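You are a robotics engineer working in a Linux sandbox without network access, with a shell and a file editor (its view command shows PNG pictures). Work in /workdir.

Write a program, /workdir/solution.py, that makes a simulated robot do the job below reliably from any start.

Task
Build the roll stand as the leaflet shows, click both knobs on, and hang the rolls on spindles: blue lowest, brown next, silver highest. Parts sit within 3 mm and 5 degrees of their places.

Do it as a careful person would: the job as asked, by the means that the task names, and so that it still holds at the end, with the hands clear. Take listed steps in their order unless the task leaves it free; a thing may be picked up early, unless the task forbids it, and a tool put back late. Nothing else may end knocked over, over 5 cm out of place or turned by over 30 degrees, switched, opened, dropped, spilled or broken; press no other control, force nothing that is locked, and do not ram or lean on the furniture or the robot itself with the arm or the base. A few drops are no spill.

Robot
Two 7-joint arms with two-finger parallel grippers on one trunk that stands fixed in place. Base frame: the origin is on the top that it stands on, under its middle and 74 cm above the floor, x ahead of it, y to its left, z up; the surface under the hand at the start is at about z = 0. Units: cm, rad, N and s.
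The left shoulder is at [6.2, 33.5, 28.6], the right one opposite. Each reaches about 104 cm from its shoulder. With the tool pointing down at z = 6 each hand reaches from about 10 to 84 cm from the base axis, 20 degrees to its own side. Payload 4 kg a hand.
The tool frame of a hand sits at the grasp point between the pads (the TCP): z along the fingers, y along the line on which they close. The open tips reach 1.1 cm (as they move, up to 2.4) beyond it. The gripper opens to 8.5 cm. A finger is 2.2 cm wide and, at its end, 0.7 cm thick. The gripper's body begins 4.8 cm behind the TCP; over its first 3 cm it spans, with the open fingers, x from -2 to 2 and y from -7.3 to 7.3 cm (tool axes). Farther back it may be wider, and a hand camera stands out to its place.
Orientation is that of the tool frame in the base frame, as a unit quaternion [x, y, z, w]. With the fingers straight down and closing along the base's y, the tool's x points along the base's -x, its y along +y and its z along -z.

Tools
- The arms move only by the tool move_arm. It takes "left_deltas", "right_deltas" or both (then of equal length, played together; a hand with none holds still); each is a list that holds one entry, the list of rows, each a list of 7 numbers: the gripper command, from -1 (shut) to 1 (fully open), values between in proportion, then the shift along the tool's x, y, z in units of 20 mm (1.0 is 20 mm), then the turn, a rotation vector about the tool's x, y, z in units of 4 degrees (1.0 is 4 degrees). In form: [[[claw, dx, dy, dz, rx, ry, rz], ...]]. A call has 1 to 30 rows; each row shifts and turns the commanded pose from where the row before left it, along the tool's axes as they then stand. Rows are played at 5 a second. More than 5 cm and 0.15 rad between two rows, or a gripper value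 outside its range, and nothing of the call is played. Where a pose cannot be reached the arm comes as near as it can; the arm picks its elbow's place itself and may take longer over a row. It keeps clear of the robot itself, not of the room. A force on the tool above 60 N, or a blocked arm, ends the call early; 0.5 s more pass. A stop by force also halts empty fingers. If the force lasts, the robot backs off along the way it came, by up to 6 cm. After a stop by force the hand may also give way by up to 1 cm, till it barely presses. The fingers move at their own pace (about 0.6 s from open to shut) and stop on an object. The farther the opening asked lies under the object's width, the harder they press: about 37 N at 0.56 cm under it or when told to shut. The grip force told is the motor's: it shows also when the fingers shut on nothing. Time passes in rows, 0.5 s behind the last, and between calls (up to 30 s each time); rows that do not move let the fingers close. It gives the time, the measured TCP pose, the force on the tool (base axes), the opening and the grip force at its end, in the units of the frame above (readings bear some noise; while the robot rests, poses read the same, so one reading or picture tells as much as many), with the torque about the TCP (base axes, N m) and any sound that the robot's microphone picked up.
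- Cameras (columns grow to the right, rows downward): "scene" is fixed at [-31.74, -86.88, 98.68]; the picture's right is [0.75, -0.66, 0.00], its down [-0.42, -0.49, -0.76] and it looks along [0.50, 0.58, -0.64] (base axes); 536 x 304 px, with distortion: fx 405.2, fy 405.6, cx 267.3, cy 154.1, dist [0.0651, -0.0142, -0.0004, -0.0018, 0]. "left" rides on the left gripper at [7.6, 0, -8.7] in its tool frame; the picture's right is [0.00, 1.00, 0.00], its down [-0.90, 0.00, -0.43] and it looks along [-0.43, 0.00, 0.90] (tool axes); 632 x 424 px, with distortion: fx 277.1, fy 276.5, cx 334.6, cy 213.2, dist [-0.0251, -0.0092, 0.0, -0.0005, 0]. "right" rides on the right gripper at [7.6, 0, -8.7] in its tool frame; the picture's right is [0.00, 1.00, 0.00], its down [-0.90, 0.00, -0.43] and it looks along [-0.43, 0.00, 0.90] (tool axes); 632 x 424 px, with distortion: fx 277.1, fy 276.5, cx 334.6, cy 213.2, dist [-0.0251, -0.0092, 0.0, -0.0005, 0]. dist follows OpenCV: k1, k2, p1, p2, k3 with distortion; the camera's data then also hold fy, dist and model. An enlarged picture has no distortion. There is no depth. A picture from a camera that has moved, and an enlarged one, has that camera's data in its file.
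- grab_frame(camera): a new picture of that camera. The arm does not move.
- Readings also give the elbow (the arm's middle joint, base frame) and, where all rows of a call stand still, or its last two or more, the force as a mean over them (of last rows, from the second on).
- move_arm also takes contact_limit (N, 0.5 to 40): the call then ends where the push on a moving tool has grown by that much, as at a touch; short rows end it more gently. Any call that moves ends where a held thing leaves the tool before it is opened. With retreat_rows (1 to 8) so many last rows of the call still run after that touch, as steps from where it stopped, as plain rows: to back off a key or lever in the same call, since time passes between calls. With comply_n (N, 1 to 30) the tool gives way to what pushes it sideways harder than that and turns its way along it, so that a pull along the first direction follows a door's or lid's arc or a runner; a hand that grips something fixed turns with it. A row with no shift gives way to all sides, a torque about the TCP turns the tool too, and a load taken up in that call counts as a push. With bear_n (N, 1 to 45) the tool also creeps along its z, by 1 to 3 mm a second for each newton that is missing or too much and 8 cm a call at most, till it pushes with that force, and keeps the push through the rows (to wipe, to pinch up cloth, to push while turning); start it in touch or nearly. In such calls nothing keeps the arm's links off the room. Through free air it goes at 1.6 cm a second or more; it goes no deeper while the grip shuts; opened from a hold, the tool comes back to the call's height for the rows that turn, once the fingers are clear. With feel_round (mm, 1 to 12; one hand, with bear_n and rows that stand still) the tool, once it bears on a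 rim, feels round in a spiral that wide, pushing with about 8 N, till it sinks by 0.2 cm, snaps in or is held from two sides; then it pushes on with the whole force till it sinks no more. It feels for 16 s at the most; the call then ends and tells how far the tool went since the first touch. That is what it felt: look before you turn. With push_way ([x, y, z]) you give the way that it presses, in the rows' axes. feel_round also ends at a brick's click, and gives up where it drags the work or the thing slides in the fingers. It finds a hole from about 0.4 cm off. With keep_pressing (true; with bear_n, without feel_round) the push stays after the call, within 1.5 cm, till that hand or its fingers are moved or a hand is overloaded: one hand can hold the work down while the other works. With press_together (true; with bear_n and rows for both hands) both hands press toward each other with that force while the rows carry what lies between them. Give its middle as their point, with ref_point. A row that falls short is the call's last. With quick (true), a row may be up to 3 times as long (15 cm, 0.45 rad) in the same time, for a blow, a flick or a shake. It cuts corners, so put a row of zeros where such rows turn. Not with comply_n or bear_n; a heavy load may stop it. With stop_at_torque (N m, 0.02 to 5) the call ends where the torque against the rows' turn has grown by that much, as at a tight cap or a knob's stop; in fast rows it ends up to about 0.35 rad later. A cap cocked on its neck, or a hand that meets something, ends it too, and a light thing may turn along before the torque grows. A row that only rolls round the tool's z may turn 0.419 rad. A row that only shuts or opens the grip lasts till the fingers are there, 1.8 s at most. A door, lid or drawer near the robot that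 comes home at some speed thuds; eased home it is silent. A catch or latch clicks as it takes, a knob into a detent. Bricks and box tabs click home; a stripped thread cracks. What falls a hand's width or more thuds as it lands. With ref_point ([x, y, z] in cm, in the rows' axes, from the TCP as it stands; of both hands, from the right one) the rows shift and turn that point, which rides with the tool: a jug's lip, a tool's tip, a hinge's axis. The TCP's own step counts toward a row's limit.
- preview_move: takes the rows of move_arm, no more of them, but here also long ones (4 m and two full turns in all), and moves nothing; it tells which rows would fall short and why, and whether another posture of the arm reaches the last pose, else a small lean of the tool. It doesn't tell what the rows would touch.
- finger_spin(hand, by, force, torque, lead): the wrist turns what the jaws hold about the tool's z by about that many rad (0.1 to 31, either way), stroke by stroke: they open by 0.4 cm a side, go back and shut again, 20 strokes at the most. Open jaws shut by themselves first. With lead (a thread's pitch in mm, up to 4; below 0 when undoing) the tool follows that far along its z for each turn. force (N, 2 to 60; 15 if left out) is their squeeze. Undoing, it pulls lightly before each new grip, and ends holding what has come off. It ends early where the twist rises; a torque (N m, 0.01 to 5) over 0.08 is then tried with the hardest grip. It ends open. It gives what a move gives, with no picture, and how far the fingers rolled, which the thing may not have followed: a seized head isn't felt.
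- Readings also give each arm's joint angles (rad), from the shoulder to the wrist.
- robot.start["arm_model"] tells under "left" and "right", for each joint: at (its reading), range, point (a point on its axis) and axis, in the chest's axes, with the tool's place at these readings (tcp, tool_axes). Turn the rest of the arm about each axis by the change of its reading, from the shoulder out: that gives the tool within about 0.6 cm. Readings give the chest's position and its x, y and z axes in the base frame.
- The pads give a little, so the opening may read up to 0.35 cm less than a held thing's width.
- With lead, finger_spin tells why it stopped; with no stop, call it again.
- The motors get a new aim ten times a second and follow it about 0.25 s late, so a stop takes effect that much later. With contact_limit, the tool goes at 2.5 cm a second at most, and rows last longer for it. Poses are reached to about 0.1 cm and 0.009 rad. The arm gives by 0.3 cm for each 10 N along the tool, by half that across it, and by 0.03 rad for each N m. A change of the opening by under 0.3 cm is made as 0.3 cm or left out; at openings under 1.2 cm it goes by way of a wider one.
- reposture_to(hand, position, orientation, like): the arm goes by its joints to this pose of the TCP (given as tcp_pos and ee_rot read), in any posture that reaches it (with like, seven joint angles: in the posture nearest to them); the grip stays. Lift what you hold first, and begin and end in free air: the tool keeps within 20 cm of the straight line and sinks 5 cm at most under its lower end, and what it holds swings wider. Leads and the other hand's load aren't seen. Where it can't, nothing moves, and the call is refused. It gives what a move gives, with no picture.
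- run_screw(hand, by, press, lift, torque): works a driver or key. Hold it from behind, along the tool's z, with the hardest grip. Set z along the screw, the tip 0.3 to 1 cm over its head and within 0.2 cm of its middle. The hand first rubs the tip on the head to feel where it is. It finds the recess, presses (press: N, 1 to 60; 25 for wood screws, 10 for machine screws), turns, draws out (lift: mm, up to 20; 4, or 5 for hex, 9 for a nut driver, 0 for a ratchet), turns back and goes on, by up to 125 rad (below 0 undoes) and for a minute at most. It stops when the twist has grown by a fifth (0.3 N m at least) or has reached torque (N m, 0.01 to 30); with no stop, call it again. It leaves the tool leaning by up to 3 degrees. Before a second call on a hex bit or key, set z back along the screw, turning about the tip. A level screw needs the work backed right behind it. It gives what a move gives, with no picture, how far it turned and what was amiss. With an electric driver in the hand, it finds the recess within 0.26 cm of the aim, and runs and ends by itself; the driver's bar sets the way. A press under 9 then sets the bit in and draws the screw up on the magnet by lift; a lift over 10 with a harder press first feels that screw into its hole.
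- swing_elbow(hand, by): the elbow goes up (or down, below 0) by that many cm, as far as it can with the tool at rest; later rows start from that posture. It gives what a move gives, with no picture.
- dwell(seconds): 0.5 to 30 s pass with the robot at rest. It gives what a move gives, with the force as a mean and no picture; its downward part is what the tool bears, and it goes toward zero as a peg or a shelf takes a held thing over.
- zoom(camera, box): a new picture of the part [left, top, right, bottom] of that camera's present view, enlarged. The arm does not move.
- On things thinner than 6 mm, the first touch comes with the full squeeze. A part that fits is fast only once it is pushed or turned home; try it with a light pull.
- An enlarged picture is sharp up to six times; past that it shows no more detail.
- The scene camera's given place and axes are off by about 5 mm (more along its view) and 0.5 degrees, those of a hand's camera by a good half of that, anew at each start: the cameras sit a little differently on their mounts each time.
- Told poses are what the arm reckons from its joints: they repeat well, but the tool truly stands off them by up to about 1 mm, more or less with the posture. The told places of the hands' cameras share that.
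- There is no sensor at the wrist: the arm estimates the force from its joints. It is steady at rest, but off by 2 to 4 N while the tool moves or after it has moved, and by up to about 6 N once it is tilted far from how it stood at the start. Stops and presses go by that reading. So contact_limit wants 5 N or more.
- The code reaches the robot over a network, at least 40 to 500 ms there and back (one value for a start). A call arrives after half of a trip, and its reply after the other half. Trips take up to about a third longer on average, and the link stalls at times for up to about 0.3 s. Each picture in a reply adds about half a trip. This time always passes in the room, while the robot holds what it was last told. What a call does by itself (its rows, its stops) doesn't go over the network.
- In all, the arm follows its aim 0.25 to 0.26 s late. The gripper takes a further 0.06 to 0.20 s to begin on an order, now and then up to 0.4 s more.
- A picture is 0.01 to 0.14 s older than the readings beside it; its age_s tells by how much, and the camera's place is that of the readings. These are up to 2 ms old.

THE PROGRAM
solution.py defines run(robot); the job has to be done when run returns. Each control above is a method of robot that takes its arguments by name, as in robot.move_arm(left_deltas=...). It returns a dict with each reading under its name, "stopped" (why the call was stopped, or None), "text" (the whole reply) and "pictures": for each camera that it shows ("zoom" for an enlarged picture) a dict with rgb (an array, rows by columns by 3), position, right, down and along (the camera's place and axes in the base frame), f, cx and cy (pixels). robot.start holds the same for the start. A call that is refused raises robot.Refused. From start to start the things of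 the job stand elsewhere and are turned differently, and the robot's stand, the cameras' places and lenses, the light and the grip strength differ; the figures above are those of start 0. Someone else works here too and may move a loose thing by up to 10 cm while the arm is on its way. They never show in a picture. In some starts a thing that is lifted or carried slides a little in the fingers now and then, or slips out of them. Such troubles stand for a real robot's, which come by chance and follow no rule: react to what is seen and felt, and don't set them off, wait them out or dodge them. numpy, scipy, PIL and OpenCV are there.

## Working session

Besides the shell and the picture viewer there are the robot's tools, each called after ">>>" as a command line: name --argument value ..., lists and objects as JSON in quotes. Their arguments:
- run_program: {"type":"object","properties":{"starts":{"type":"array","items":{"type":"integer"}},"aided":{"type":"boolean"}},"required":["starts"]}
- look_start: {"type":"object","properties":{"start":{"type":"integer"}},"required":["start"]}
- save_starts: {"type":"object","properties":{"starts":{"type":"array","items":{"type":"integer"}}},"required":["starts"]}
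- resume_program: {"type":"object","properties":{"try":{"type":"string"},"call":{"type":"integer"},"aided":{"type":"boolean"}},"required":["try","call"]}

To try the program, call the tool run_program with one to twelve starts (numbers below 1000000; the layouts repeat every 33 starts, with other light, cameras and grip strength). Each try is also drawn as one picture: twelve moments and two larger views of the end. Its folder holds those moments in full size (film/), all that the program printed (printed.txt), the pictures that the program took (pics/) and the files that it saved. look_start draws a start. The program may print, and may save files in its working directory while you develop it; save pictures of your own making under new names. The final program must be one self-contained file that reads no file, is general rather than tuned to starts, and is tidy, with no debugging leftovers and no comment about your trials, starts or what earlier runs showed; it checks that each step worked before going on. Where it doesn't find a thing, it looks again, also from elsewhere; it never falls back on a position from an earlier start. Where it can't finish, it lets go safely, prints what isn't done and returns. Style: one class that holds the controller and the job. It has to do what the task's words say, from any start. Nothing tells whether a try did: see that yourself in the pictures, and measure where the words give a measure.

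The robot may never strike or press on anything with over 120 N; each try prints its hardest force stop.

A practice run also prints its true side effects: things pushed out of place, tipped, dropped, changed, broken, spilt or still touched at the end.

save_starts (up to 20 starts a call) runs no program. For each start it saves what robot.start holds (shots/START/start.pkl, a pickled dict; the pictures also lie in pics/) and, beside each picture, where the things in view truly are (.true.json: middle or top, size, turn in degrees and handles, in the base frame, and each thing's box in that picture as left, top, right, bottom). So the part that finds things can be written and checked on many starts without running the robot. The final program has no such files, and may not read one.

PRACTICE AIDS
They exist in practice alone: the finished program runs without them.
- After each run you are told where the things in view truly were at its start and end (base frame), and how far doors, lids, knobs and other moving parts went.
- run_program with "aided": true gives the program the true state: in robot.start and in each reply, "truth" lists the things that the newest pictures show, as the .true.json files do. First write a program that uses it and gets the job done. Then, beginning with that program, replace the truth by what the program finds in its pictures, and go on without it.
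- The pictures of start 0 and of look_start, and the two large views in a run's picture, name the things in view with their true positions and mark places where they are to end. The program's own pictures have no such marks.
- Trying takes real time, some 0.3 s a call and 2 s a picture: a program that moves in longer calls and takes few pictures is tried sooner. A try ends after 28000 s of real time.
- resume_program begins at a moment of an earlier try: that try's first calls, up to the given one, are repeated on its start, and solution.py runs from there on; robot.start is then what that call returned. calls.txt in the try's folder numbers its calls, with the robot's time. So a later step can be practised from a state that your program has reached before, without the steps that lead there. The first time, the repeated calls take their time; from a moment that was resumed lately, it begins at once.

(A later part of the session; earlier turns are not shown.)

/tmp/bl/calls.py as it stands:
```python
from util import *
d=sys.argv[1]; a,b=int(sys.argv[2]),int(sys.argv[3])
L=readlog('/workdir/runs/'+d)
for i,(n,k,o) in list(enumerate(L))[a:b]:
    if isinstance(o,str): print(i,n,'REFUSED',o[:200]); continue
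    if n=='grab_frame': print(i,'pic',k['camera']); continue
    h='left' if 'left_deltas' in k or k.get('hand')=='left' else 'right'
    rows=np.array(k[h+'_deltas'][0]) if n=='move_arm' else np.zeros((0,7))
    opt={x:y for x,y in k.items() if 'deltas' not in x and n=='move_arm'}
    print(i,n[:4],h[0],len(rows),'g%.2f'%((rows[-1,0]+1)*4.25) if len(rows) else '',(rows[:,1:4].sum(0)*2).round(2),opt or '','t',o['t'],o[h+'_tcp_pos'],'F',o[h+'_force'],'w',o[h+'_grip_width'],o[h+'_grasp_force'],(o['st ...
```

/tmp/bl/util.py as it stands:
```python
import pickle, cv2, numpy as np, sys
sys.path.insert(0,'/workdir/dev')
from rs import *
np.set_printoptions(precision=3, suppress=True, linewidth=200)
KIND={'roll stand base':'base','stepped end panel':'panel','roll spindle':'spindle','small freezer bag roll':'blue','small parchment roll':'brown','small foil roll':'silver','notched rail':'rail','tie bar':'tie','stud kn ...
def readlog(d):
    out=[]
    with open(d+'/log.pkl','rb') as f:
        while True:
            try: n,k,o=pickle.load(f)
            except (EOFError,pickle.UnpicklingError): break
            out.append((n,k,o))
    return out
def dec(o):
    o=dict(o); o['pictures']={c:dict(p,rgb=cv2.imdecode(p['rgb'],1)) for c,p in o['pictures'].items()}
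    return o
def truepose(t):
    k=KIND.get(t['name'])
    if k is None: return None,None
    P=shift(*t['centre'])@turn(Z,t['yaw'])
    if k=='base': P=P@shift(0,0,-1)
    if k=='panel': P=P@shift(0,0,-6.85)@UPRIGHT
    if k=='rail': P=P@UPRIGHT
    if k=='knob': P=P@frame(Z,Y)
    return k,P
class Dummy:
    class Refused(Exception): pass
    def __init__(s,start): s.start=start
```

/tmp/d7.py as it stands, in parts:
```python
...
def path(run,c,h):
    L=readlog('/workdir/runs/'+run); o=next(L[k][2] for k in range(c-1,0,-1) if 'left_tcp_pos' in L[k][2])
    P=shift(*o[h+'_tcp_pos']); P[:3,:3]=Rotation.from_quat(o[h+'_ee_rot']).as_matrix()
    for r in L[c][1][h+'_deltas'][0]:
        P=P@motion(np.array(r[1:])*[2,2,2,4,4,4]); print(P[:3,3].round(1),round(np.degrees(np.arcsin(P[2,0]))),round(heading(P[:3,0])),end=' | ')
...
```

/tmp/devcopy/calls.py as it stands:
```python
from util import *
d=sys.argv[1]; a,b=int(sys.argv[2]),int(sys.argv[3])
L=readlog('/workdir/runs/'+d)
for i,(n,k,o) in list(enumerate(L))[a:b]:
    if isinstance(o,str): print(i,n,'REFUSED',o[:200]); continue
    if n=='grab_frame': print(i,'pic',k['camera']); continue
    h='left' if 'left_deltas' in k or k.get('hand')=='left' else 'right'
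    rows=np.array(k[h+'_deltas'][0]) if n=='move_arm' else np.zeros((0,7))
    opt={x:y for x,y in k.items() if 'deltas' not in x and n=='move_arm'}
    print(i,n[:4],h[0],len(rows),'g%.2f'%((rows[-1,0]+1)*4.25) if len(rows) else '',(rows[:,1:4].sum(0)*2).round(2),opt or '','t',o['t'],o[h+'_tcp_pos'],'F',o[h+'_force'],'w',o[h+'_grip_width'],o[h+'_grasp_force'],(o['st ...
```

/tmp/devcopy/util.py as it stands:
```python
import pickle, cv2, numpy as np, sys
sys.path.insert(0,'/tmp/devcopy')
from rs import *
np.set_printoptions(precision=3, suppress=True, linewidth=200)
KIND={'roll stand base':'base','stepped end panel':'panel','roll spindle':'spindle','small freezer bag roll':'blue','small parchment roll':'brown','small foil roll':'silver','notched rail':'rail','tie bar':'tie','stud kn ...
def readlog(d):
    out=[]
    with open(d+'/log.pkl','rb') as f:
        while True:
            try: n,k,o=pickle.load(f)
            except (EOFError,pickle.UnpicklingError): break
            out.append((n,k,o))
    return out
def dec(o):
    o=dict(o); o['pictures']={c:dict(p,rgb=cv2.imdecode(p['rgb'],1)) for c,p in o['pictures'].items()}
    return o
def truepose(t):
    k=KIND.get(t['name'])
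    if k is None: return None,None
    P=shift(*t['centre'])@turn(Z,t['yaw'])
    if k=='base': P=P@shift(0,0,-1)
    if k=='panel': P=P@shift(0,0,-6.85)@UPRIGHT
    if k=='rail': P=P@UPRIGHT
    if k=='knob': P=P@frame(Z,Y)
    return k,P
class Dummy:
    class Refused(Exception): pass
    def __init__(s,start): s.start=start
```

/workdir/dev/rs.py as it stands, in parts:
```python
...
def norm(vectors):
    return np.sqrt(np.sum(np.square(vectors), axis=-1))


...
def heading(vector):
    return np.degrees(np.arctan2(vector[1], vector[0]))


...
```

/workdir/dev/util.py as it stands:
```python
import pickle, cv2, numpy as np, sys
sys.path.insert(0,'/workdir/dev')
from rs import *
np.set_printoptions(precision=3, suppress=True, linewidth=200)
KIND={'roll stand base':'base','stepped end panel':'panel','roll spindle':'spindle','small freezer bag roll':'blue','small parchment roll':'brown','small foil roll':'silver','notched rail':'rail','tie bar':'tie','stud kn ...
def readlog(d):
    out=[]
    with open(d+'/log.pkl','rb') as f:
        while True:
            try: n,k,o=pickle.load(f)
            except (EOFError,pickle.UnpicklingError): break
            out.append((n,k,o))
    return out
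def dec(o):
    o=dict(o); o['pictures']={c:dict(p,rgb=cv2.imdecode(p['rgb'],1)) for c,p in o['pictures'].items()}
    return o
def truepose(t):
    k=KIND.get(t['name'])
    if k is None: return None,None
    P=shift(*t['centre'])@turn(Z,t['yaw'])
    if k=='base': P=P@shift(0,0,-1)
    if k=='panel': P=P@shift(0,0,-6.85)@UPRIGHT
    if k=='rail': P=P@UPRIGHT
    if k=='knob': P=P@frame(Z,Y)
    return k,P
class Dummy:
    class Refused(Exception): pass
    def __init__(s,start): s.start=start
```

View /workdir/runs/027_start204/film.png

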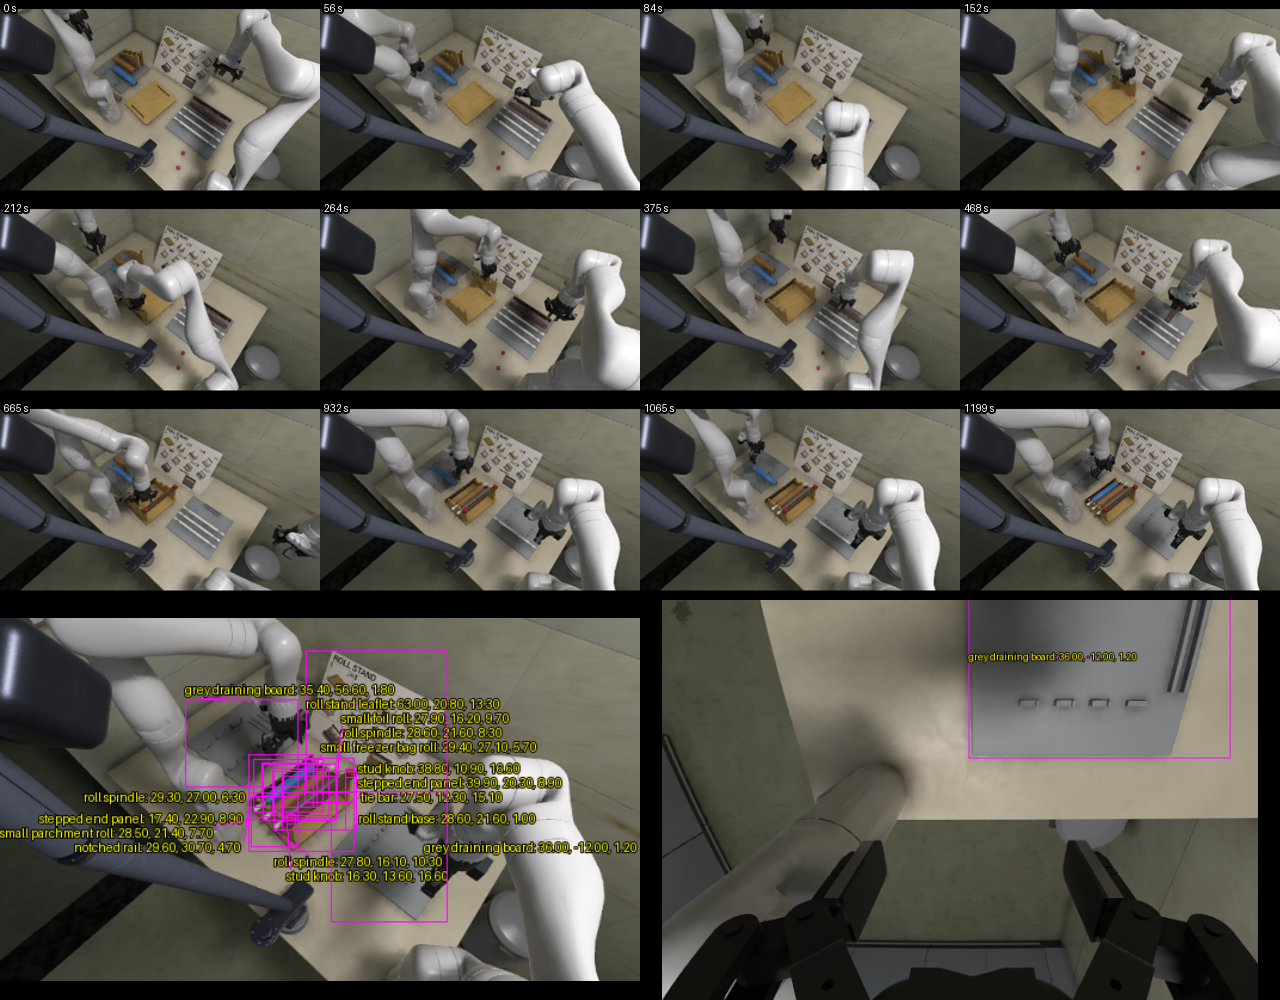

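```bash
cd /workdir; cat > meas.py <<'EOF'
"""Offsets of the true end places from the nominal ones. Lines: start | base x y yaw | kind x y z yaw; ..."""
import sys, numpy as np
NOM={'p':[(-11.3,0,8.9),(11.3,0,8.9)],'r':[(0,-9.2,4.65)],'t':[(0,9.3,15.1)],'k':[(-11.3,9.3,16.62),(11.3,9.3,16.62)],
     's':[(0,5.5,10.25),(0,0,8.25),(0,-5.5,6.25)],'F':[(0,5.5,9.72)],'B':[(0,0,7.72)],'U':[(0,-5.5,5.72)]}
for line in sys.stdin:
    if not line.strip(): continue
    n,b,rest=line.split('|'); bx,by,yaw=map(float,b.split())
    items=[(w[0],np.array(list(map(float,w[1:])))) for w in map(str.split,rest.split(';'))]
    P={k:v for k,v in items}
    pp=[v for k,v in items if k=='p']; d=pp[1][:2]-pp[0][:2]; a=np.arctan2(d[1],d[0])
    ex=np.array([np.cos(a),np.sin(a)]); ey=np.array([-ex[1],ex[0]])
    if (P['t'][:2]-[bx,by])@ey<0: ex,ey=-ex,-ey
    out=[];worst=0;wy=0
    for k,v in items:
        q=np.array([(v[:2]-[bx,by])@ex,(v[:2]-[bx,by])@ey,v[2]]); o=min((q-np.array(c) for c in NOM[k]),key=np.linalg.norm)
        dy=0 if k=='k' else abs((v[3]-yaw+45)%90-45); wy=max(wy,dy)
        worst=max(worst,np.linalg.norm(o)); out.append(f'{k}{np.linalg.norm(o)*10:.1f}')
    print(n.strip(),f'worst {worst*10:.1f} mm, {wy:.0f} deg |',' '.join(out))
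EOF
python3 meas.py <<'EOF'
226|29.7 22.8 -102|p 32.1 33.8 8.9 168;p 27.4 11.7 8.9 168;s 35.1 21.6 6.3 -102;U 35.0 21.8 5.7 -102;s 29.7 22.6 8.3 -102;B 29.7 22.8 7.7 -101;s 24.3 23.8 10.3 -102;F 24.3 24.0 9.7 -101;r 38.8 20.8 4.7 -102;t 20.6 24.7 15.1 -102;k 18.2 13.7 16.6 0;k 22.9 35.7 16.6 0
204|28.6 21.6 -6|p 17.4 22.9 8.9 -96;p 39.9 20.3 8.9 -97;s 29.3 27.0 6.3 -7;U 29.4 27.1 5.7 173;s 28.6 21.6 8.3 -7;B 28.5 21.4 7.7 -7;s 27.8 16.1 10.3 173;F 27.9 16.2 9.7 -7;r 29.6 30.7 4.7 174;t 27.5 12.3 15.1 -7;k 38.8 10.9 16.6 0;k 16.3 13.6 16.6 0
213|38.2 9.8 -92|p 37.8 -1.5 8.9 -2;p 38.4 21.1 8.9 -2;s 32.7 10.0 6.3 88;U 32.7 10.1 5.7 88;s 38.2 10.0 8.3 89;B 38.3 9.7 7.7 89;s 43.6 9.5 10.3 88;F 43.5 9.8 9.7 -92;r 29.0 10.1 4.7 -91;t 47.5 9.6 15.1 89;k 47.8 20.9 16.6 0;k 47.2 -1.8 16.6 0
224|28.4 23.2 -178|p 17.1 22.9 8.9 -88;p 39.6 23.6 8.9 -88;s 28.2 28.7 6.3 2;U 28.1 28.8 5.7 2;s 28.5 23.2 8.3 2;B 28.5 23.0 7.7 2;s 28.5 17.7 10.3 2;F 28.5 17.8 9.7 2;r 28.0 32.4 4.7 -178;t 28.6 13.9 15.1 2;k 40.0 14.2 16.6 0;k 17.4 13.5 16.6 0
EOF
sed -n '/# 449/,$p' runs/027_start204/verbose.txt | cut -c1-200 | tail -42; echo; sed -n '/# 168/,/# 261/p' runs/027_start204/verbose.txt | grep -v '  stand' | cut -c1-200
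```

```text
226 worst 2.1 mm, 1 deg | p0.7 p0.7 s0.8 U1.7 s2.1 B0.2 s1.5 F0.6 r1.4 t0.3 k0.6 k1.0
204 worst 2.2 mm, 1 deg | p0.3 p0.7 s1.1 U1.7 s0.5 B2.2 s1.8 F1.0 r0.8 t0.7 k1.7 k0.6
213 worst 2.5 mm, 1 deg | p1.0 p1.0 s0.7 U1.6 s2.1 B1.4 s1.9 F2.5 r0.8 t0.5 k0.5 k0.6
224 worst 2.2 mm, 0 deg | p0.5 p1.1 s0.6 U1.7 s1.1 B2.2 s0.9 F1.2 r1.2 t0.9 k0.6 k0.6
# 449 blue
blue left 6.68 900.5
 pick blue left [-0.04 -0.    0.21  0.   -0.15 -0.16] 0.68 50
  (0.33 5.16 23.1)Trouble: the left hand has no proper hold on the blue (5.16).
stand 0.24 [ 0.01  0.04  0.03 -0.23 -0.12 -0.22]
blue 0.68 [31.7 48.3  3.6]
 examine blue 2 [0.71] [31.72 48.34  3.52] [-0.04  1.    0.09]
blue left 7.33 977.7
 pick blue left [ 0.22 -0.06  0.31 -0.    0.42 -0.19] 0.62 50
  (0.33 4.44 13.6)Trouble: the left hand has no proper hold on the blue (4.44).
stand 0.27 [-0.08 -0.04  0.13  0.04  0.37  0.72]
blue 0.68 [31.6 48.3  3.6]
 examine blue 2 [0.73] [31.58 48.33  3.54] [ 0.05 -0.99 -0.09]
blue left 8.24 1065.2
 pick blue left [ 0.11  0.05  0.26  0.   -0.51 -0.13] 0.66 44
  (0.33 4.04 18.4)  hand [ 0.    0.02 -0.19 -0.64  0.05] 0.41
spindle right 2.27 1108.7
 pick spindle 3 right [-0.05 -0.   -0.01  0.    0.03  0.07] 0.45 37
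  hand [ 0.06  0.02 -0.03 -0.2   0.12] 0.42
  meet [34. 16. 25.] 1 25 -90
  hand [-0.18  0.   -0.21 -0.62  0.12] 0.36 [ 0.06  0.03 -0.05 -0.28  0.08] 0.43
  hand [ 0.    0.   -0.01 -0.04 -0.  ] 0.36 [ 0.    0.   -0.   -0.08 -0.  ] 0.43
  begun 0.45 0.45 None
  hand [ 0.01 -0.01 -0.03  0.2  -0.19] 0.47 [ 0.02 -0.01 -0.02  0.49 -0.01] 0.27
  thread [ 0.09  0.04  0.22  0.   -0.75  0.  ] [-0.1, 0.3, 0.2]
  hang 20.0 2.5 1167.4
  hand [-0.    0.03  0.06  0.78  0.02] 0.53 [-0.06  0.06  0.01 -0.16 -0.62] 0.19
  stand 0.26
  hand [0.   0.03 0.   0.35 0.03] 0.51 [-0.1   0.01  0.04 -0.12 -0.06] 0.32
  stand 0.24
  hand [ 0.    0.02 -0.06  0.3   0.02] 0.53 [ 0.04 -0.02  0.15  0.25 -0.02] 0.23
  lower 0.09 [0.6, -1.0, -2.1] False 0.1
  confirm blue 0.52 0.32 [ 0.13  0.01  0.13 -0.08 -0.92 -0.11]
  confirm spindle 3 0.34 0.09 [ 0.08 -0.02 -0.02 -0.08  0.08  0.04]
The stand is built and the three rolls hang on it.

# 168 tie
tie right 0.61 359.2
 pick tie right [ 0.05  0.02 -0.05  0.01  0.21 -0.12] 0.71 59
  hand [-0.07  0.02 -0.05  0.23 -0.3 ] 0.64
  hand [-0.08  0.01  0.03  1.06 -0.21] 0.63 [ 0.1  -0.16  0.07  0.18  0.34] 0.50
  hand [-0.08  0.01  0.02  0.91 -0.22] 0.64 [-0.02 -0.06  0.04  0.18 -0.1 ] 0.53
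  lower 0.55 [-0.4, -0.1, 1.7] True
  hand [-0.    0.01  0.05 -3.42 -0.15] 0.69 [-0.   -0.02  0.05  0.15  0.03] 0.51
  misfit 1.89
Trouble: the tie does not go in.
  hand [ 0.02  0.01 -0.05 -4.   -0.09] 0.55
stand 0.37 [ 0.1   0.21  0.01  0.13 -0.04 -0.18]
  hand [-0.03  0.    0.01  0.2  -0.06] 0.70 [-0.04 -0.13  0.02  0.05  0.14] 0.51
  hand [-0.03 -0.    0.03  0.13 -0.07] 0.71 [-0.07 -0.03  0.06  0.1  -0.06] 0.52
  lower 0.51 [-0.7, -0.6, 0.2] True
  hand [ 0.   -0.01  0.03 -3.48  0.  ] 0.70 [ 0.04 -0.05  0.02  0.09  0.11] 0.54
  misfit 1.73
Trouble: the tie does not go in.
  hand [ 0.06 -0.   -0.04 -4.61  0.05] 0.58
stand 0.39 [ 0.07  0.21  0.05  0.2  -0.01 -0.12]
  hand [-0.02  0.   -0.03 -0.23 -0.12] 0.66 [-0.08 -0.2   0.03  0.02  0.1 ] 0.41
  hand [-0.03  0.01 -0.05 -0.04 -0.12] 0.67 [ 0.04  0.03  0.03 -0.03  0.04] 0.42
  lower 2.06 [0.3, -1.6, 0.8] True
  hand [-0.03  0.   -0.05 -0.04 -0.12] 0.67 [-0.04 -0.05  0.05 -0.07  0.08] 0.44
  misfit 2.07
Trouble: the tie does not go in.
  hand [ 0.01 -0.   -0.01 -0.04  0.03] 0.56
stand 0.38 [ 0.12  0.21  0.03  0.11  0.15 -0.26]
tie right 0.71 498.5
 pick tie right [-0.15  0.09  0.01  0.01  0.19 -0.13] 0.74 59
  hand [ 0.04  0.02 -0.06  0.38  0.05] 0.70
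  hand [0.04 0.01 0.01 1.04 0.11] 0.62 [-0.08 -0.19  0.07  0.18  0.14] 0.42
  hand [0.04 0.01 0.01 0.99 0.1 ] 0.65 [ 0.    0.05  0.01  0.11 -0.02] 0.49
  lower -0.08 [-0.1, -0.6, 5.4] False
  hand [0.06 0.01 0.04 0.77 0.01] 0.69 [-0.01 -0.05  0.08  0.14 -0.02] 0.53
  misfit 0.31
  confirm tie 0.69 0.18 [ 0.01  0.04 -0.15  0.13 -0.03 -0.19]
# 261 knob
```

```bash
cd /workdir; sed -n '/^facing/,$p' runs/027_start213/verbose.txt | grep -v '  stand' | cut -c1-170 | head -48; echo ......; grep -B12 -A22 "does not go into its" runs/027_start213/verbose.txt | cut -c1-170; echo ...... 224; grep -B9 -A9 "Trouble" runs/027_start224/verbose.txt | cut -c1-170; echo ..... 226;  grep -B3 -A9 "Trouble" runs/027_start226/verbose.txt | cut -c1-170
```

```text
facing [1.4 1.  0.5 0.4 1.  1.1 6.7 2.2 6.3] [2.  1.3 0.2 1.1 1.1 1.  3.7 2.5 6.5]
# 40 panel
panel left 1.69 99.0
 pick panel 2 left [ 0.   -0.02  0.05 -0.1  -0.11 -0.02] 0.38 78
Trouble: the panel 2 slipped out of the left hand.
stand 0.59 [-0.06 -0.03  0.02 -0.04 -0.05 -0.04]
panel 2 0.41 [39.9 42.1  2.1]
 examine panel 2 2 [0.46] [39.94 42.13  2.02] [ 0.02 -1.   -0.  ]
panel left 1.25 175.9
 pick panel 2 left [ 0.01  0.02  0.04  0.02 -0.05 -0.06] 0.4 77
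  hand [ 0.02  0.07 -0.02  0.15  0.04] 0.53
Trouble: the panel 2 slipped out of the left hand.
stand 0.6 [-0.01  0.03  0.03 -0.01 -0.1   0.05]
panel 2 0.51 [40.2 41.7  2.8]
 examine panel 2 2 [0.57] [40.18 41.67  2.75] [ 0.01 -1.   -0.  ]
panel left 8.7 223.7
 pick panel 2 left [ 0.06  0.03  0.03  0.18  0.01 -0.13] 0.52 101
  hand [-0.01  0.06  0.04  0.39 -0.16] 0.53
  meet [34. 16. 25.] 35 33 30
 pick panel 2 right [-0.11 -0.15  0.03  0.09 -0.13  0.17] 0.43 60
  hand [-0.01  0.05  0.04  0.09  0.03] 0.50
  hand [-0.02  0.05  0.05 -0.03 -0.03] 0.44 [ 0.05 -0.04  0.08  0.   -0.05] 0.69
  hand [-0.01  0.05  0.06 -0.05  0.04] 0.44 [0.02 0.02 0.07 0.04 0.03] 0.67
  lower 0.99 [-1.4, -2.2, 0.4] True
  feel {} [-0.1   0.07 -0.45  0.03 -0.24  0.02]
  hand [-0.02  0.06  0.06  0.24 -0.05] 0.46 [-0.02  0.02  0.04  0.01  0.06] 0.71
  misfit 0.44
  confirm panel 2 0.4 0.1 [ 0.02  0.06 -0.04  0.08  0.04  0.13]
# 123 panel
panel left 1.54 283.4
 pick panel 1 left [ 0.03  0.02  0.09 -0.02 -0.15 -0.03] 0.41 77
  hand [-0.02  0.08  0.01  0.61 -0.02] 0.54
  hand [ 0.    0.07  0.02 -0.2  -0.08] 0.38 [-0.09 -0.04  0.1  -0.   -0.07] 0.41
  hand [ 0.01  0.06  0.02 -0.18  0.01] 0.43 [-0.01  0.09  0.05  0.   -0.03] 0.38
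  lower 1.04 [-1.6, 3.0, 1.8] True
  feel {} [ 0.08 -0.05 -1.04 -0.02 -0.12  0.08]
  feel {'feel_round': 3} [ 0.13  0.17 -0.07  0.79 -0.13 -0.26]
  hand [ 0.01  0.07 -0.03 -0.38  0.08] 0.43 [ 0.   -0.02  0.06  0.02 -0.  ] 0.40
  misfit 0.31
  confirm panel 1 0.39 0.15 [-0.09  0.   -0.09 -0.02  0.09  0.07]
# 147 rail
rail right 0.15 329.2
 pick rail right [ 0.07  0.   -0.03  0.09  0.03 -0.03] 0.65 54
  hand [ 0.03  0.07 -0.07  0.05 -0.  ] 0.67
  hand [ 0.03  0.06  0.09  0.8  -0.  ] 0.35 [ 0.03  0.1   0.13 -0.29 -0.04] 0.48
  hand [0.03 0.06 0.03 0.42 0.03] 0.32 [ 0.04 -0.    0.13 -0.21 -0.02] 0.51
  lower -0.01 [-0.6, -1.6, 2.6] True
  hand [ 0.02  0.06 -0.12 -0.41  0.01] 0.31 [-0.04 -0.01  0.11 -0.19  0.04] 0.47
......
  hand [-0.19  0.07  0.09 -0.83  0.01] 0.37 [ 0.16  0.08 -0.34 -0.46 -0.32] 0.31
  hand [ 0.03  0.    0.01  0.01 -0.01] 0.37 [ 0.    0.01 -0.02 -0.02 -0.09] 0.31
  begun 0.54 0.54 None
  hand [ 0.18  0.02  0.05  0.54 -0.17] 0.48 [-0.03  0.    0.01  1.15 -0.  ] 0.16
  thread [-0.13  0.08  0.35 -0.   -0.64 -0.11] [-0.8, 3.4, 0.0]
  hang 62.0 0.3 602.0
  hand [-0.   -0.02 -0.01 -0.04  0.14] 0.30 [-0.04 -0.09  0.18 -0.09  0.01] 0.41
  stand 0.27
  hand [-0.   -0.02 -0.01 -0.02  0.15] 0.28 [-0.05  0.06  0.06 -0.03 -0.22] 0.44
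  stand 0.36
  hand [ 0.   -0.11 -0.46  3.65 -0.44] 0.45 [ 0.05 -0.    0.08 -0.02  0.18] 0.47
  lower 0.04 [-0.1, -3.2, -1.7] False 1.02
Trouble: the silver roll's spindle does not go into its notches.
  hand [ 0.01 -0.02  0.13  0.21  0.14] 0.40
  inside 0.22 [-0.18  0.25 -0.35]
stand 0.33 [-0.01  0.    0.04 -0.03 -0.13  0.1 ]
  hang 54.0 0.3 651.7
  hand [ 0.    0.01 -0.09  0.16 -0.02] 0.42 [ 0.01 -0.03  0.03 -0.21 -0.28] 0.43
  stand 0.42
  hand [ 0.   -0.05 -0.35  2.18 -0.34] 0.40 [-0.06  0.05  0.07 -0.12 -0.15] 0.42
  stand 0.34
  hand [ 0.   -0.06 -0.44  3.   -0.5 ] 0.41 [ 0.01 -0.03  0.04 -0.12  0.01] 0.40
  stand 0.37
  hand [ 0.   -0.   -0.17  2.26  0.06] 0.33 [ 0.02  0.04  0.06 -0.01  0.25] 0.00
  lower 0.03 [0.0, -2.6, -1.5] False 0.42
  confirm silver 0.34 0.17 [ 0.11 -0.03  0.08  0.01 -0.17 -0.19]
  confirm spindle 2 0.29 0.27 [-0.22 -0.09  0.04  0.01  0.07 -0.28]
# 340 brown
brown left 2.53 678.9
 pick brown left [ 0.04  0.15  0.01  0.   -0.01 -0.08] 0.78 51
  (0.33 4.21 6.1)  (0.43 4.16 8.2)  (0.53 4.16 12.6)  hand [-0.    0.09  0.09 -0.29  0.1 ] 0.72
spindle right 2.35 713.3
 pick spindle 1 right [ 0.04 -0.06 -0.01  0.    0.13 -0.01] 0.44 33
  hand [ 0.07  0.06 -0.17 -0.21  0.02] 0.27
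  meet [34. 16. 25.] 1 15 90
...... 224
 pick tie right [ 0.11  0.02  0.02 -0.01  0.33 -0.02] 0.73 67
  hand [-0.01  0.08 -0.    0.27  0.31] 0.71
  hand [-0.01  0.08  0.03  0.64  0.35] 0.65 [ 0.14 -0.08  0.01  0.04  0.13] 0.43
  stand 0.36
  hand [-0.01  0.08  0.04  0.68  0.36] 0.60 [ 0.06 -0.1   0.07  0.03 -0.06] 0.47
  stand 0.34
  lower 2.02 [1.8, -0.8, -0.1] True
  hand [-0.01  0.08  0.06  1.02  0.36] 0.61 [-0.06  0.1   0.03  0.06  0.06] 0.47
  misfit 2.04
Trouble: the tie does not go in.
  hand [-0.01  0.08  0.04  0.49  0.33] 0.70
stand 0.45 [-0.14  0.08  0.08  0.   -0.22 -0.23]
  hand [-0.   -0.   -0.01  0.5   0.02] 0.63 [ 0.14 -0.02 -0.04  0.05  0.08] 0.47
  stand 0.34
  hand [ 0.   -0.    0.01  0.54  0.04] 0.61 [ 0.01 -0.08  0.09  0.01  0.07] 0.46
  stand 0.33
  lower -0.08 [-0.5, -2.5, 4.2] False
  hand [ 0.02 -0.01  0.03  0.6   0.07] 0.59 [ 0.01 -0.14  0.    0.12  0.26] 0.48
  misfit 0.23
..... 226
# 220 silver
silver left 4.52 408.1
 pick silver left [ 0.03 -0.01  0.11 -0.   -0.49 -0.1 ] 0.33 48
Trouble: the left hand met something on its way to the silver.
stand 0.28 [ 0.    0.09  0.03 -0.2  -0.01 -0.01]
silver 0.33 [12.7 58.8  1.6]
 examine silver 2 [0.32] [12.68 58.74  1.56] [ 0.08  1.   -0.02]
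silver left 3.7 473.9
 pick silver left [ 0.06  0.05  0.22 -0.   -0.53 -0.24] 0.34 48
  (0.33 3.35 6.9)  (0.43 3.35 9.1)  (0.53 3.28 13.2)  hand [-0.    0.03  0.22  0.1   0.11] 0.38
spindle right 2.11 505.0
 pick spindle 2 right [ 0.08 -0.02 -0.01  0.    0.09  0.09] 0.48 33
  hand [ 0.07  0.05 -0.17 -0.2   0.02] 0.36
```

```bash
cd /workdir; for f in runs/*/verbose.txt; do if grep -q "confirm tie\|tie does not" $f; then echo -n "$(dirname $f | cut -c6-) "; sed -n '/^# [0-9]* tie/,/^# [0-9]* knob/p' $f | grep "^tie\|lower\|misfit\|confirm" | awk '{ if ($1=="tie") printf "%s ", $2; else if ($1=="lower") printf "L%s ", $2; else if ($1=="misfit") printf "m%s | ", $2; else printf "conf %s", $4}'; echo; fi; done; echo; for f in runs/02[0-7]*/verbose.txt; do grep -h -o "Trouble: .*" $f; done | sed 's/[0-9.]*//g' | sort | uniq -c | sort -rn
```

```text
023_start102 right L-0.02 m0.14 | conf 0.13
023_start103 right L-0.06 m0.11 | conf 0.1
023_start111 right L-0.06 m0.3 | conf 0.15
023_start118 right L0.0 m0.15 | conf 0.15
023_start122 right L-0.05 m0.21 | conf 0.14
023_start129 right L-0.04 m0.31 | conf 0.13
024_start139 right 0.39 0.38 right L-0.03 m0.14 | conf 0.11
025_start171 right L0.58 m1.02 | L-0.34 m0.32 | conf 0.75conf 0.670.49 left L-0.39 m0.22 | conf 0.82conf 0.670.45 left L-0.31 m0.38 | conf 0.38conf 0.450.6 left L-0.44 m0.66 | conf 0.42
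025_start172 right L-0.05 m0.19 | conf 0.1
026_start172 right L-0.06 m0.17 | conf 0.13
026_start173 right L-0.06 m0.2 | conf 0.19
027_start204 right L0.55 m1.89 | L0.51 m1.73 | L2.06 m2.07 | right L-0.08 m0.31 | conf 0.18
027_start213 right L0.05 m0.19 | conf 0.19
027_start224 right L2.02 m2.04 | L-0.08 m0.23 | conf 0.14
027_start226 left L-0.1 m0.14 | conf 0.24

      7 Trouble: no hand could take the brown where it lay
      7 Trouble: no hand can take the rail
      6 Trouble: no hand can take the knob
      5 Trouble: the tie does not go in
      4 Trouble: the panel  slipped out of the left hand
      4 Trouble: the knob  is nowhere to be seen
      4 Trouble: the knob  cannot be stood up within reach of its stud
      4 Trouble: no clear way for the left arm
      3 Trouble: the tie does not sit in its place
      3 Trouble: the spindle does not go into the roll
      3 Trouble: the silver slipped out of the right hand
      3 Trouble: the left arm cannot swing there (it found no way there; nothing moved)
      3 Trouble: the knob  slipped out of the right hand
      3 Trouble: the knob  is not where it was
      3 Trouble: the knob  cannot be put in as it was held
      2 Trouble: the spindle  slipped out of the left hand
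      2 Trouble: the silver slipped out of the left hand
      2 Trouble: the silver roll's spindle does not go into its notches
      2 Trouble: the silver is nowhere to be seen
      2 Trouble: the rail slipped out of the right hand
      2 Trouble: the panel  does not go in
      2 Trouble: the left hand has no proper hold on the blue ()
      2 Trouble: the knob  slipped out of the left hand
      2 Trouble: no hand could take the knob  where it lay
      2 Trouble: no clear way for the right arm
      1 Trouble: the tie slipped out of the right hand
      1 Trouble: the silver is not where it was
      1 Trouble: the right hand is needed for the spindle
      1 Trouble: the right hand has no proper hold on the tie ()
      1 Trouble: the right hand has no proper hold on the spindle  ()
      1 Trouble: the left hand met something on its way to the silver
      1 Trouble: the left hand has no proper hold on the knob  ()
      1 Trouble: the left hand did not get there (None)
      1 Trouble: the knob did not click
      1 Trouble: the brown slipped out of the left hand
      1 Trouble: the blue is not where it was
```

```bash
cd /workdir/dev; python3 calls.py 027_start204 168 215 | cut -c1-150; ls ../runs/027_start204/pics | sed -n 25,50p; cat t_tumble.py | head -40; cat rec.py
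```

```text
168 pic left
169 move r 1 g4.40 [0. 0. 0.]  t 361.1 [44.09, -44.05, 30.11] F [1.2, 0.2, -0.6] w 4.4 0.1  
170 move l 9 g1.60 [  9.23 -12.83 -16.04]  t 363.8 [44.04, 42.27, 30.01] F [0.6, -2.2, 0.3] w 1.6 0.1  
171 move r 15 g4.40 [ 26.88 -28.2   17.57]  t 367.5 [43.6, -7.44, 10.9] F [0.9, 0.5, -0.8] w 4.4 0.0  
172 pic right
173 move r 2 g4.40 [0.05 0.07 2.04]  t 369.0 [43.76, -7.38, 8.85] F [0.3, -0.9, -0.6] w 4.4 0.1  
174 move r 10 g4.40 [-0.01 -0.08  4.99] {'contact_limit': 10} t 371.8 [43.6, -7.39, 3.88] F [-0.2, -0.4, 0.1] w 4.4 0.0  
175 move r 1 g0.00 [0. 0. 0.]  t 373.1 [43.61, -7.39, 3.9] F [-0.1, -0.3, 0.2] w 2.8 23.1  
176 move r 4 g0.00 [-0.    0.01 -2.1 ]  t 374.6 [43.57, -7.38, 5.98] F [1.0, -0.9, -1.0] w 2.8 22.4  
177 move r 3 g0.00 [ 0.    0.01 -4.9 ]  t 375.9 [43.55, -7.42, 10.92] F [0.0, 0.7, -1.0] w 2.8 22.3  
178 pic right
179 move r 5 g0.00 [-0.03  0.08 -8.  ]  t 378.3 [43.71, -7.44, 18.87] F [0.9, 0.6, -1.7] w 2.8 22.9  
180 move r 14 g0.00 [28.35 -3.21 -2.86]  t 381.8 [23.02, 12.81, 21.74] F [0.2, -0.5, 0.6] w 2.8 22.9  
181 pic right
182 move r 2 g0.00 [-0.02  0.2   2.37]  t 383.4 [23.09, 13.01, 19.31] F [1.1, 0.1, -0.8] w 2.8 22.5  
183 pic right
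184 move r 12 g0.00 [0.04 0.06 2.95] {'contact_limit': 8} t 386.8 [23.11, 13.0, 17.31] F [-0.4, -0.1, 1.7] w 2.8 23.3 stopped in row 11 (right hand): 
185 pic right
186 move l 1 g8.50 [0. 0. 0.]  t 388.9 [44.02, 42.2, 29.97] F [0.6, -2.2, 0.5] w 8.48 0.0  
187 move r 14 g0.00 [-0.13  0.01 -7.  ] {'contact_limit': 25} t 392.4 [23.11, 13.0, 24.33] F [1.2, 0.1, -1.9] w 2.8 23.2  
188 move r 12 g0.00 [-12.45 -28.18  -5.07]  t 395.5 [34.0, -16.11, 29.92] F [-0.3, 1.1, -1.8] w 2.8 22.6  
189 move l 17 g8.50 [-27.24  17.99  -1.39]  t 399.7 [33.96, 3.87, 42.08] F [0.8, -0.3, 0.8] w 8.48 0.0  
190 pic right
191 pic left
192 move l 10 g8.50 [26.58 -1.84  4.83]  t 405.8 [25.65, 26.91, 30.54] F [0.3, -1.6, 0.8] w 8.48 0.2  
193 pic left
194 move l 15 g8.50 [-0.37  7.59 -0.03]  t 409.9 [33.85, 24.75, 30.45] F [-0.6, -1.2, 0.5] w 8.48 0.0  
195 pic left
196 move l 11 g8.50 [  8.14 -20.44   1.07]  t 414.4 [21.88, 42.35, 30.08] F [1.0, 0.0, 1.6] w 8.48 0.0  
197 move r 12 g0.00 [11.89 27.82  9.52]  t 417.9 [22.98, 12.89, 21.81] F [-0.3, 0.6, 0.4] w 2.8 22.6  
198 pic right
199 move r 2 g0.00 [-0.39  0.12  2.48]  t 419.5 [23.27, 12.96, 19.28] F [-0.1, 0.3, -0.1] w 2.8 22.6  
200 move r 1 g0.00 [ 0.08  0.02 -0.02]  t 420.4 [23.25, 13.03, 19.27] F [0.2, 0.3, 0.1] w 2.8 23.1  
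201 pic right
202 move r 12 g0.00 [-0.23  0.    2.94] {'contact_limit': 8} t 424.0 [23.25, 12.96, 17.23] F [-0.7, -0.6, 0.2] w 2.8 22.9 stopped in row 12 (right han
203 pic right
204 move l 1 g8.50 [0. 0. 0.]  t 425.3 [21.92, 42.34, 30.08] F [0.7, 0.2, 1.3] w 8.48 0.0  
205 move r 14 g0.00 [ 0.45 -0.01 -6.99] {'contact_limit': 25} t 428.8 [23.27, 13.02, 24.3] F [0.0, -0.1, -0.3] w 2.8 22.3  
206 move r 12 g0.00 [-11.99 -28.15  -6.16]  t 432.0 [34.1, -16.02, 29.84] F [-0.3, 0.5, -0.9] w 2.8 22.7  
207 move l 15 g8.50 [-39.84  12.15  -1.29]  t 435.7 [34.16, 3.95, 42.09] F [0.0, 1.3, 1.0] w 8.48 0.1  
208 pic right
209 pic left
210 move l 10 g8.50 [26.58 -1.98  4.91]  t 441.5 [25.72, 26.94, 30.41] F [2.0, 0.0, 0.6] w 8.48 0.0  
211 pic left
212 move l 15 g8.50 [-0.42  7.5  -0.11]  t 445.6 [33.76, 24.78, 30.48] F [-0.8, 0.0, -0.9] w 8.48 0.1  
213 pic left
214 move l 11 g8.50 [  8.12 -20.34   1.13]  t 450.1 [21.98, 42.3, 30.08] F [0.6, 0.7, 0.6] w 8.48 0.1  
029_left.json
029_left.png
032_left.json
032_left.png
034_left.json
034_left.png
037_left.json
037_left.png
039_left.json
039_left.png
042_right.json
042_right.png
048_right.json
048_right.png
051_right.json
051_right.png
055_right.json
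055_right.png
060_left.json
060_left.png
068_left.json
068_left.png
073_left.json
073_left.png
076_left.json
076_left.png
from util import *
import time, replay
exec(open('/workdir/dev/rec.py').read())
def state(run, ck, calls, L=None):
    L=L or readlog('/workdir/runs/'+run)
    j,_=restore(Dummy(dec(L[0][2])), f'{run}/ck_{ck}.pkl'); views=[]
    for c in calls:
        o=dec(L[c][2]); j.read(L[c-1][2] if 'left_tcp_pos' not in o else o); h=L[c][1]['camera']
        views.append(j.new_view(h,o['pictures'][h]))
    return j,views
def sheet(j,views,name,cols=3):
    g=globals(); ims=[cv2.resize(replay.draw(g,j,v),None,fx=.5,fy=.5,interpolation=cv2.INTER_AREA) for v in views]
    while len(ims)%cols: ims.append(0*ims[0])
    cv2.imwrite('/workdir/pics/'+name,np.vstack([np.hstack(ims[k:k+cols]) for k in range(0,len(ims),cols)]))
def trial(j,views,name,spot,truth):
    p=j.parts[name]; t=time.time(); claims=[j.claimed(v,p) for v in views]
    poses=j.tumbles(p,views,claims,[(a-25,a+25) for a in spot],12); t=time.time()-t; out=[]
    for p.pose in poses:
        first=p.pose
        j.snap(j.body([p],(1,1,1,6,6,4)),views,80); j.snap(j.body([p],(0.6,0.6,0.6,3,3,2)),views,80)
        s,seen=j.match(p,views,claims); out.append((s*min(1,seen/p.shape.radius/2.5)*(not j.overlaps(p)),p.pose))
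        print('  ',first[:3,3].round(1),first[:3,0].round(2),'->',p.pose[:3,3].round(1),p.pose[:3,0].round(2),round(out[-1][0],2),round(seen))
    s,p.pose=max(out,key=lambda o:o[0]); print(name,round(t,1),'s',round(s,2),p.pose[:3,3],'truth',truth)
if __name__=='__main__':
    j,views=state('023_start111',221,[283,285,287,289])
    for n in ('silver','spindle 1'): j.parts[n].pose=shift(0,0,-50)
    trial(j,views,'spindle 1',(24,12),(38.1,-10.5,4.3))
    trial(j,views,'silver',(24,12),(20.6,13,8.7))
    sheet(j,views,'m1.png',2)
    j,views=state('023_start102',167,[184,186])
    trial(j,views,'knob 2',(32,-3),(26.6,-2.3,3))
import pickle, time, traceback
np.set_printoptions(precision=2, suppress=True, linewidth=200)
class Rec:
    def __init__(s, r):
        s._r = r; s.start = r.start; s.Refused = r.Refused; s.f = open('log.pkl', 'wb'); s.t0 = time.time(); s.sim = 0; s.n = 0
        s.put('start', {}, r.start)
    def put(s, n, k, o):
        if isinstance(o, dict):
            o = dict(o); o['pictures'] = {c: {a: (cv2.imencode('.png', b)[1] if a == 'rgb' else b) for a, b in p.items()} for c, p in o.get('pictures', {}).items()}
        pickle.dump((n, k, o), s.f); s.f.flush()
    def __getattr__(s, n):
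        def f(**k):
            t = time.time()
            try:
                o = getattr(s._r, n)(**k)
            except s.Refused as e:
                s.put(n, k, str(e)); raise
            s.sim += time.time() - t; s.n += 1
            s.put(n, k, o)
            return o
        return f
def dump(j, robot, k):
    pickle.dump((k, {a: b for a, b in vars(j).items() if a not in ("robot", "look", "sight", "persist", "survey", "face_stand", "play", "find_again")}), open(f'ck_{robot.n}.pkl', 'wb'))
def restore(robot, path):
    k, d = pickle.load(open('/workdir/runs/' + path, 'rb')); j = RollStand.__new__(RollStand); vars(j).update(d); j.robot = robot
    for p in j.parts.values(): p.shape = SHAPES[p.kind]; vars(p).setdefault('hold', None); vars(p).setdefault('strayed', False)
    vars(j).setdefault('refused', {h: [] for h in HANDS}); vars(j).setdefault('shunned', [])
    vars(j).setdefault("heard", ""); robot.n = int(path.split('_')[-1][:-4])
    return j, k
def truth_check(j, robot):
    look = j.look
    def f(hand):
        o = robot.grab_frame(camera=hand); view = j.new_view(hand, o['pictures'][hand]); j.truth = o.get('truth', []); return view
    j.look = f; sight = j.sight
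    def g(hand, *a, **k):
        r = sight(hand, *a, **k); compare(j); return r
    j.sight = g
def compare(j):
    things = j.truth if isinstance(j.truth, list) else j.truth.get('things', [])
    for p in j.holds['left'] + j.holds['right']:
        word = dict(silver='foil', brown='parch', blue='freezer').get(p.kind, p.kind)
        for t in things:
            if word in t['name'] and norm(np.array(t['centre']) - p.pose[:3, 3]) < 4:
                rise = t['foot_top_z'][1] - t['foot_top_z'][0] - t['size'][1]
                print('    T', p.kind, p.pose[:3, 3] - t['centre'], 'rise %.2f est %.2f' % (rise, p.pose[2, 0] * t['size'][0]))
```

```bash
cd /workdir/dev; cat > /tmp/tie.py <<'EOF'
import sys; sys.path.insert(0,'/workdir/dev')
from util import *
import replay
for run,a,b in (('027_start204',168,261),('027_start224',None,None)):
    L=readlog('/workdir/runs/'+run)
    if a is None:
        v=[l.split() for l in open(f'/workdir/runs/{run}/verbose.txt') if l.startswith('# ')]
        k=[i for i,w in enumerate(v) if w[-1]=='tie'][0]; a,b=int(v[k][1]),int(v[k+1][1])
    for c in range(a,b):
        n,k,o=L[c]
        if n=='move_arm' and k.get('contact_limit')==8:
            R=Rotation.from_quat(o['right_ee_rot']).as_matrix(); print(run,c,o['right_tcp_pos'],'yaw %.2f'%heading(R[:,0]),'z',R[:,2],o['right_force'],o['right_ft_torque'],bool(o['stopped']))
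EOF
python3 /tmp/tie.py; python3 - <<'EOF'
import cv2,numpy as np,glob
fs=[f'/workdir/runs/027_start204/pics/{n}_right.png' for n in ()]
import sys; sys.path.insert(0,'/workdir/dev')
from util import *
L=readlog('/workdir/runs/027_start204')
ims=[cv2.cvtColor(dec(L[c][2])['pictures']['right']['rgb'],cv2.COLOR_RGB2BGR) for c in (183,185)]
cv2.imwrite('/workdir/pics/m1.png',np.hstack(ims))
EOF
```

```text
027_start204 184 [23.11, 13.0, 17.31] yaw 173.81 z [ 0.018 -0.001 -1.   ] [-0.4, -0.1, 1.7] [-0.08, -0.12, 0.03] True
027_start204 202 [23.25, 12.96, 17.23] yaw 173.69 z [-0.064  0.006 -0.998] [-0.7, -0.6, 0.2] [0.05, -0.02, -0.23] True
027_start204 222 [23.33, 13.02, 18.65] yaw 173.79 z [-0.151  0.016 -0.988] [0.3, -1.6, 0.8] [0.12, 0.01, 0.12] True
027_start204 235 [43.77, -7.66, 3.77] yaw 90.30 z [-0.006  0.152 -0.988] [0.8, 0.8, 2.2] [-0.14, 0.11, 0.04] True
027_start204 256 [23.12, 12.99, 16.61] yaw 173.69 z [ 0.006 -0.    -1.   ] [-0.1, -0.6, 5.4] [-0.28, 0.04, 0.01] False
027_start224 220 [23.83, 13.84, 18.76] yaw -177.82 z [ 0.012  0.    -1.   ] [1.8, -0.8, -0.1] [-0.2, 0.56, 0.06] True
027_start224 238 [23.98, 13.87, 16.67] yaw -177.48 z [ 0.014 -0.004 -1.   ] [-0.5, -2.5, 4.2] [-0.02, 0.18, 0.02] False
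```

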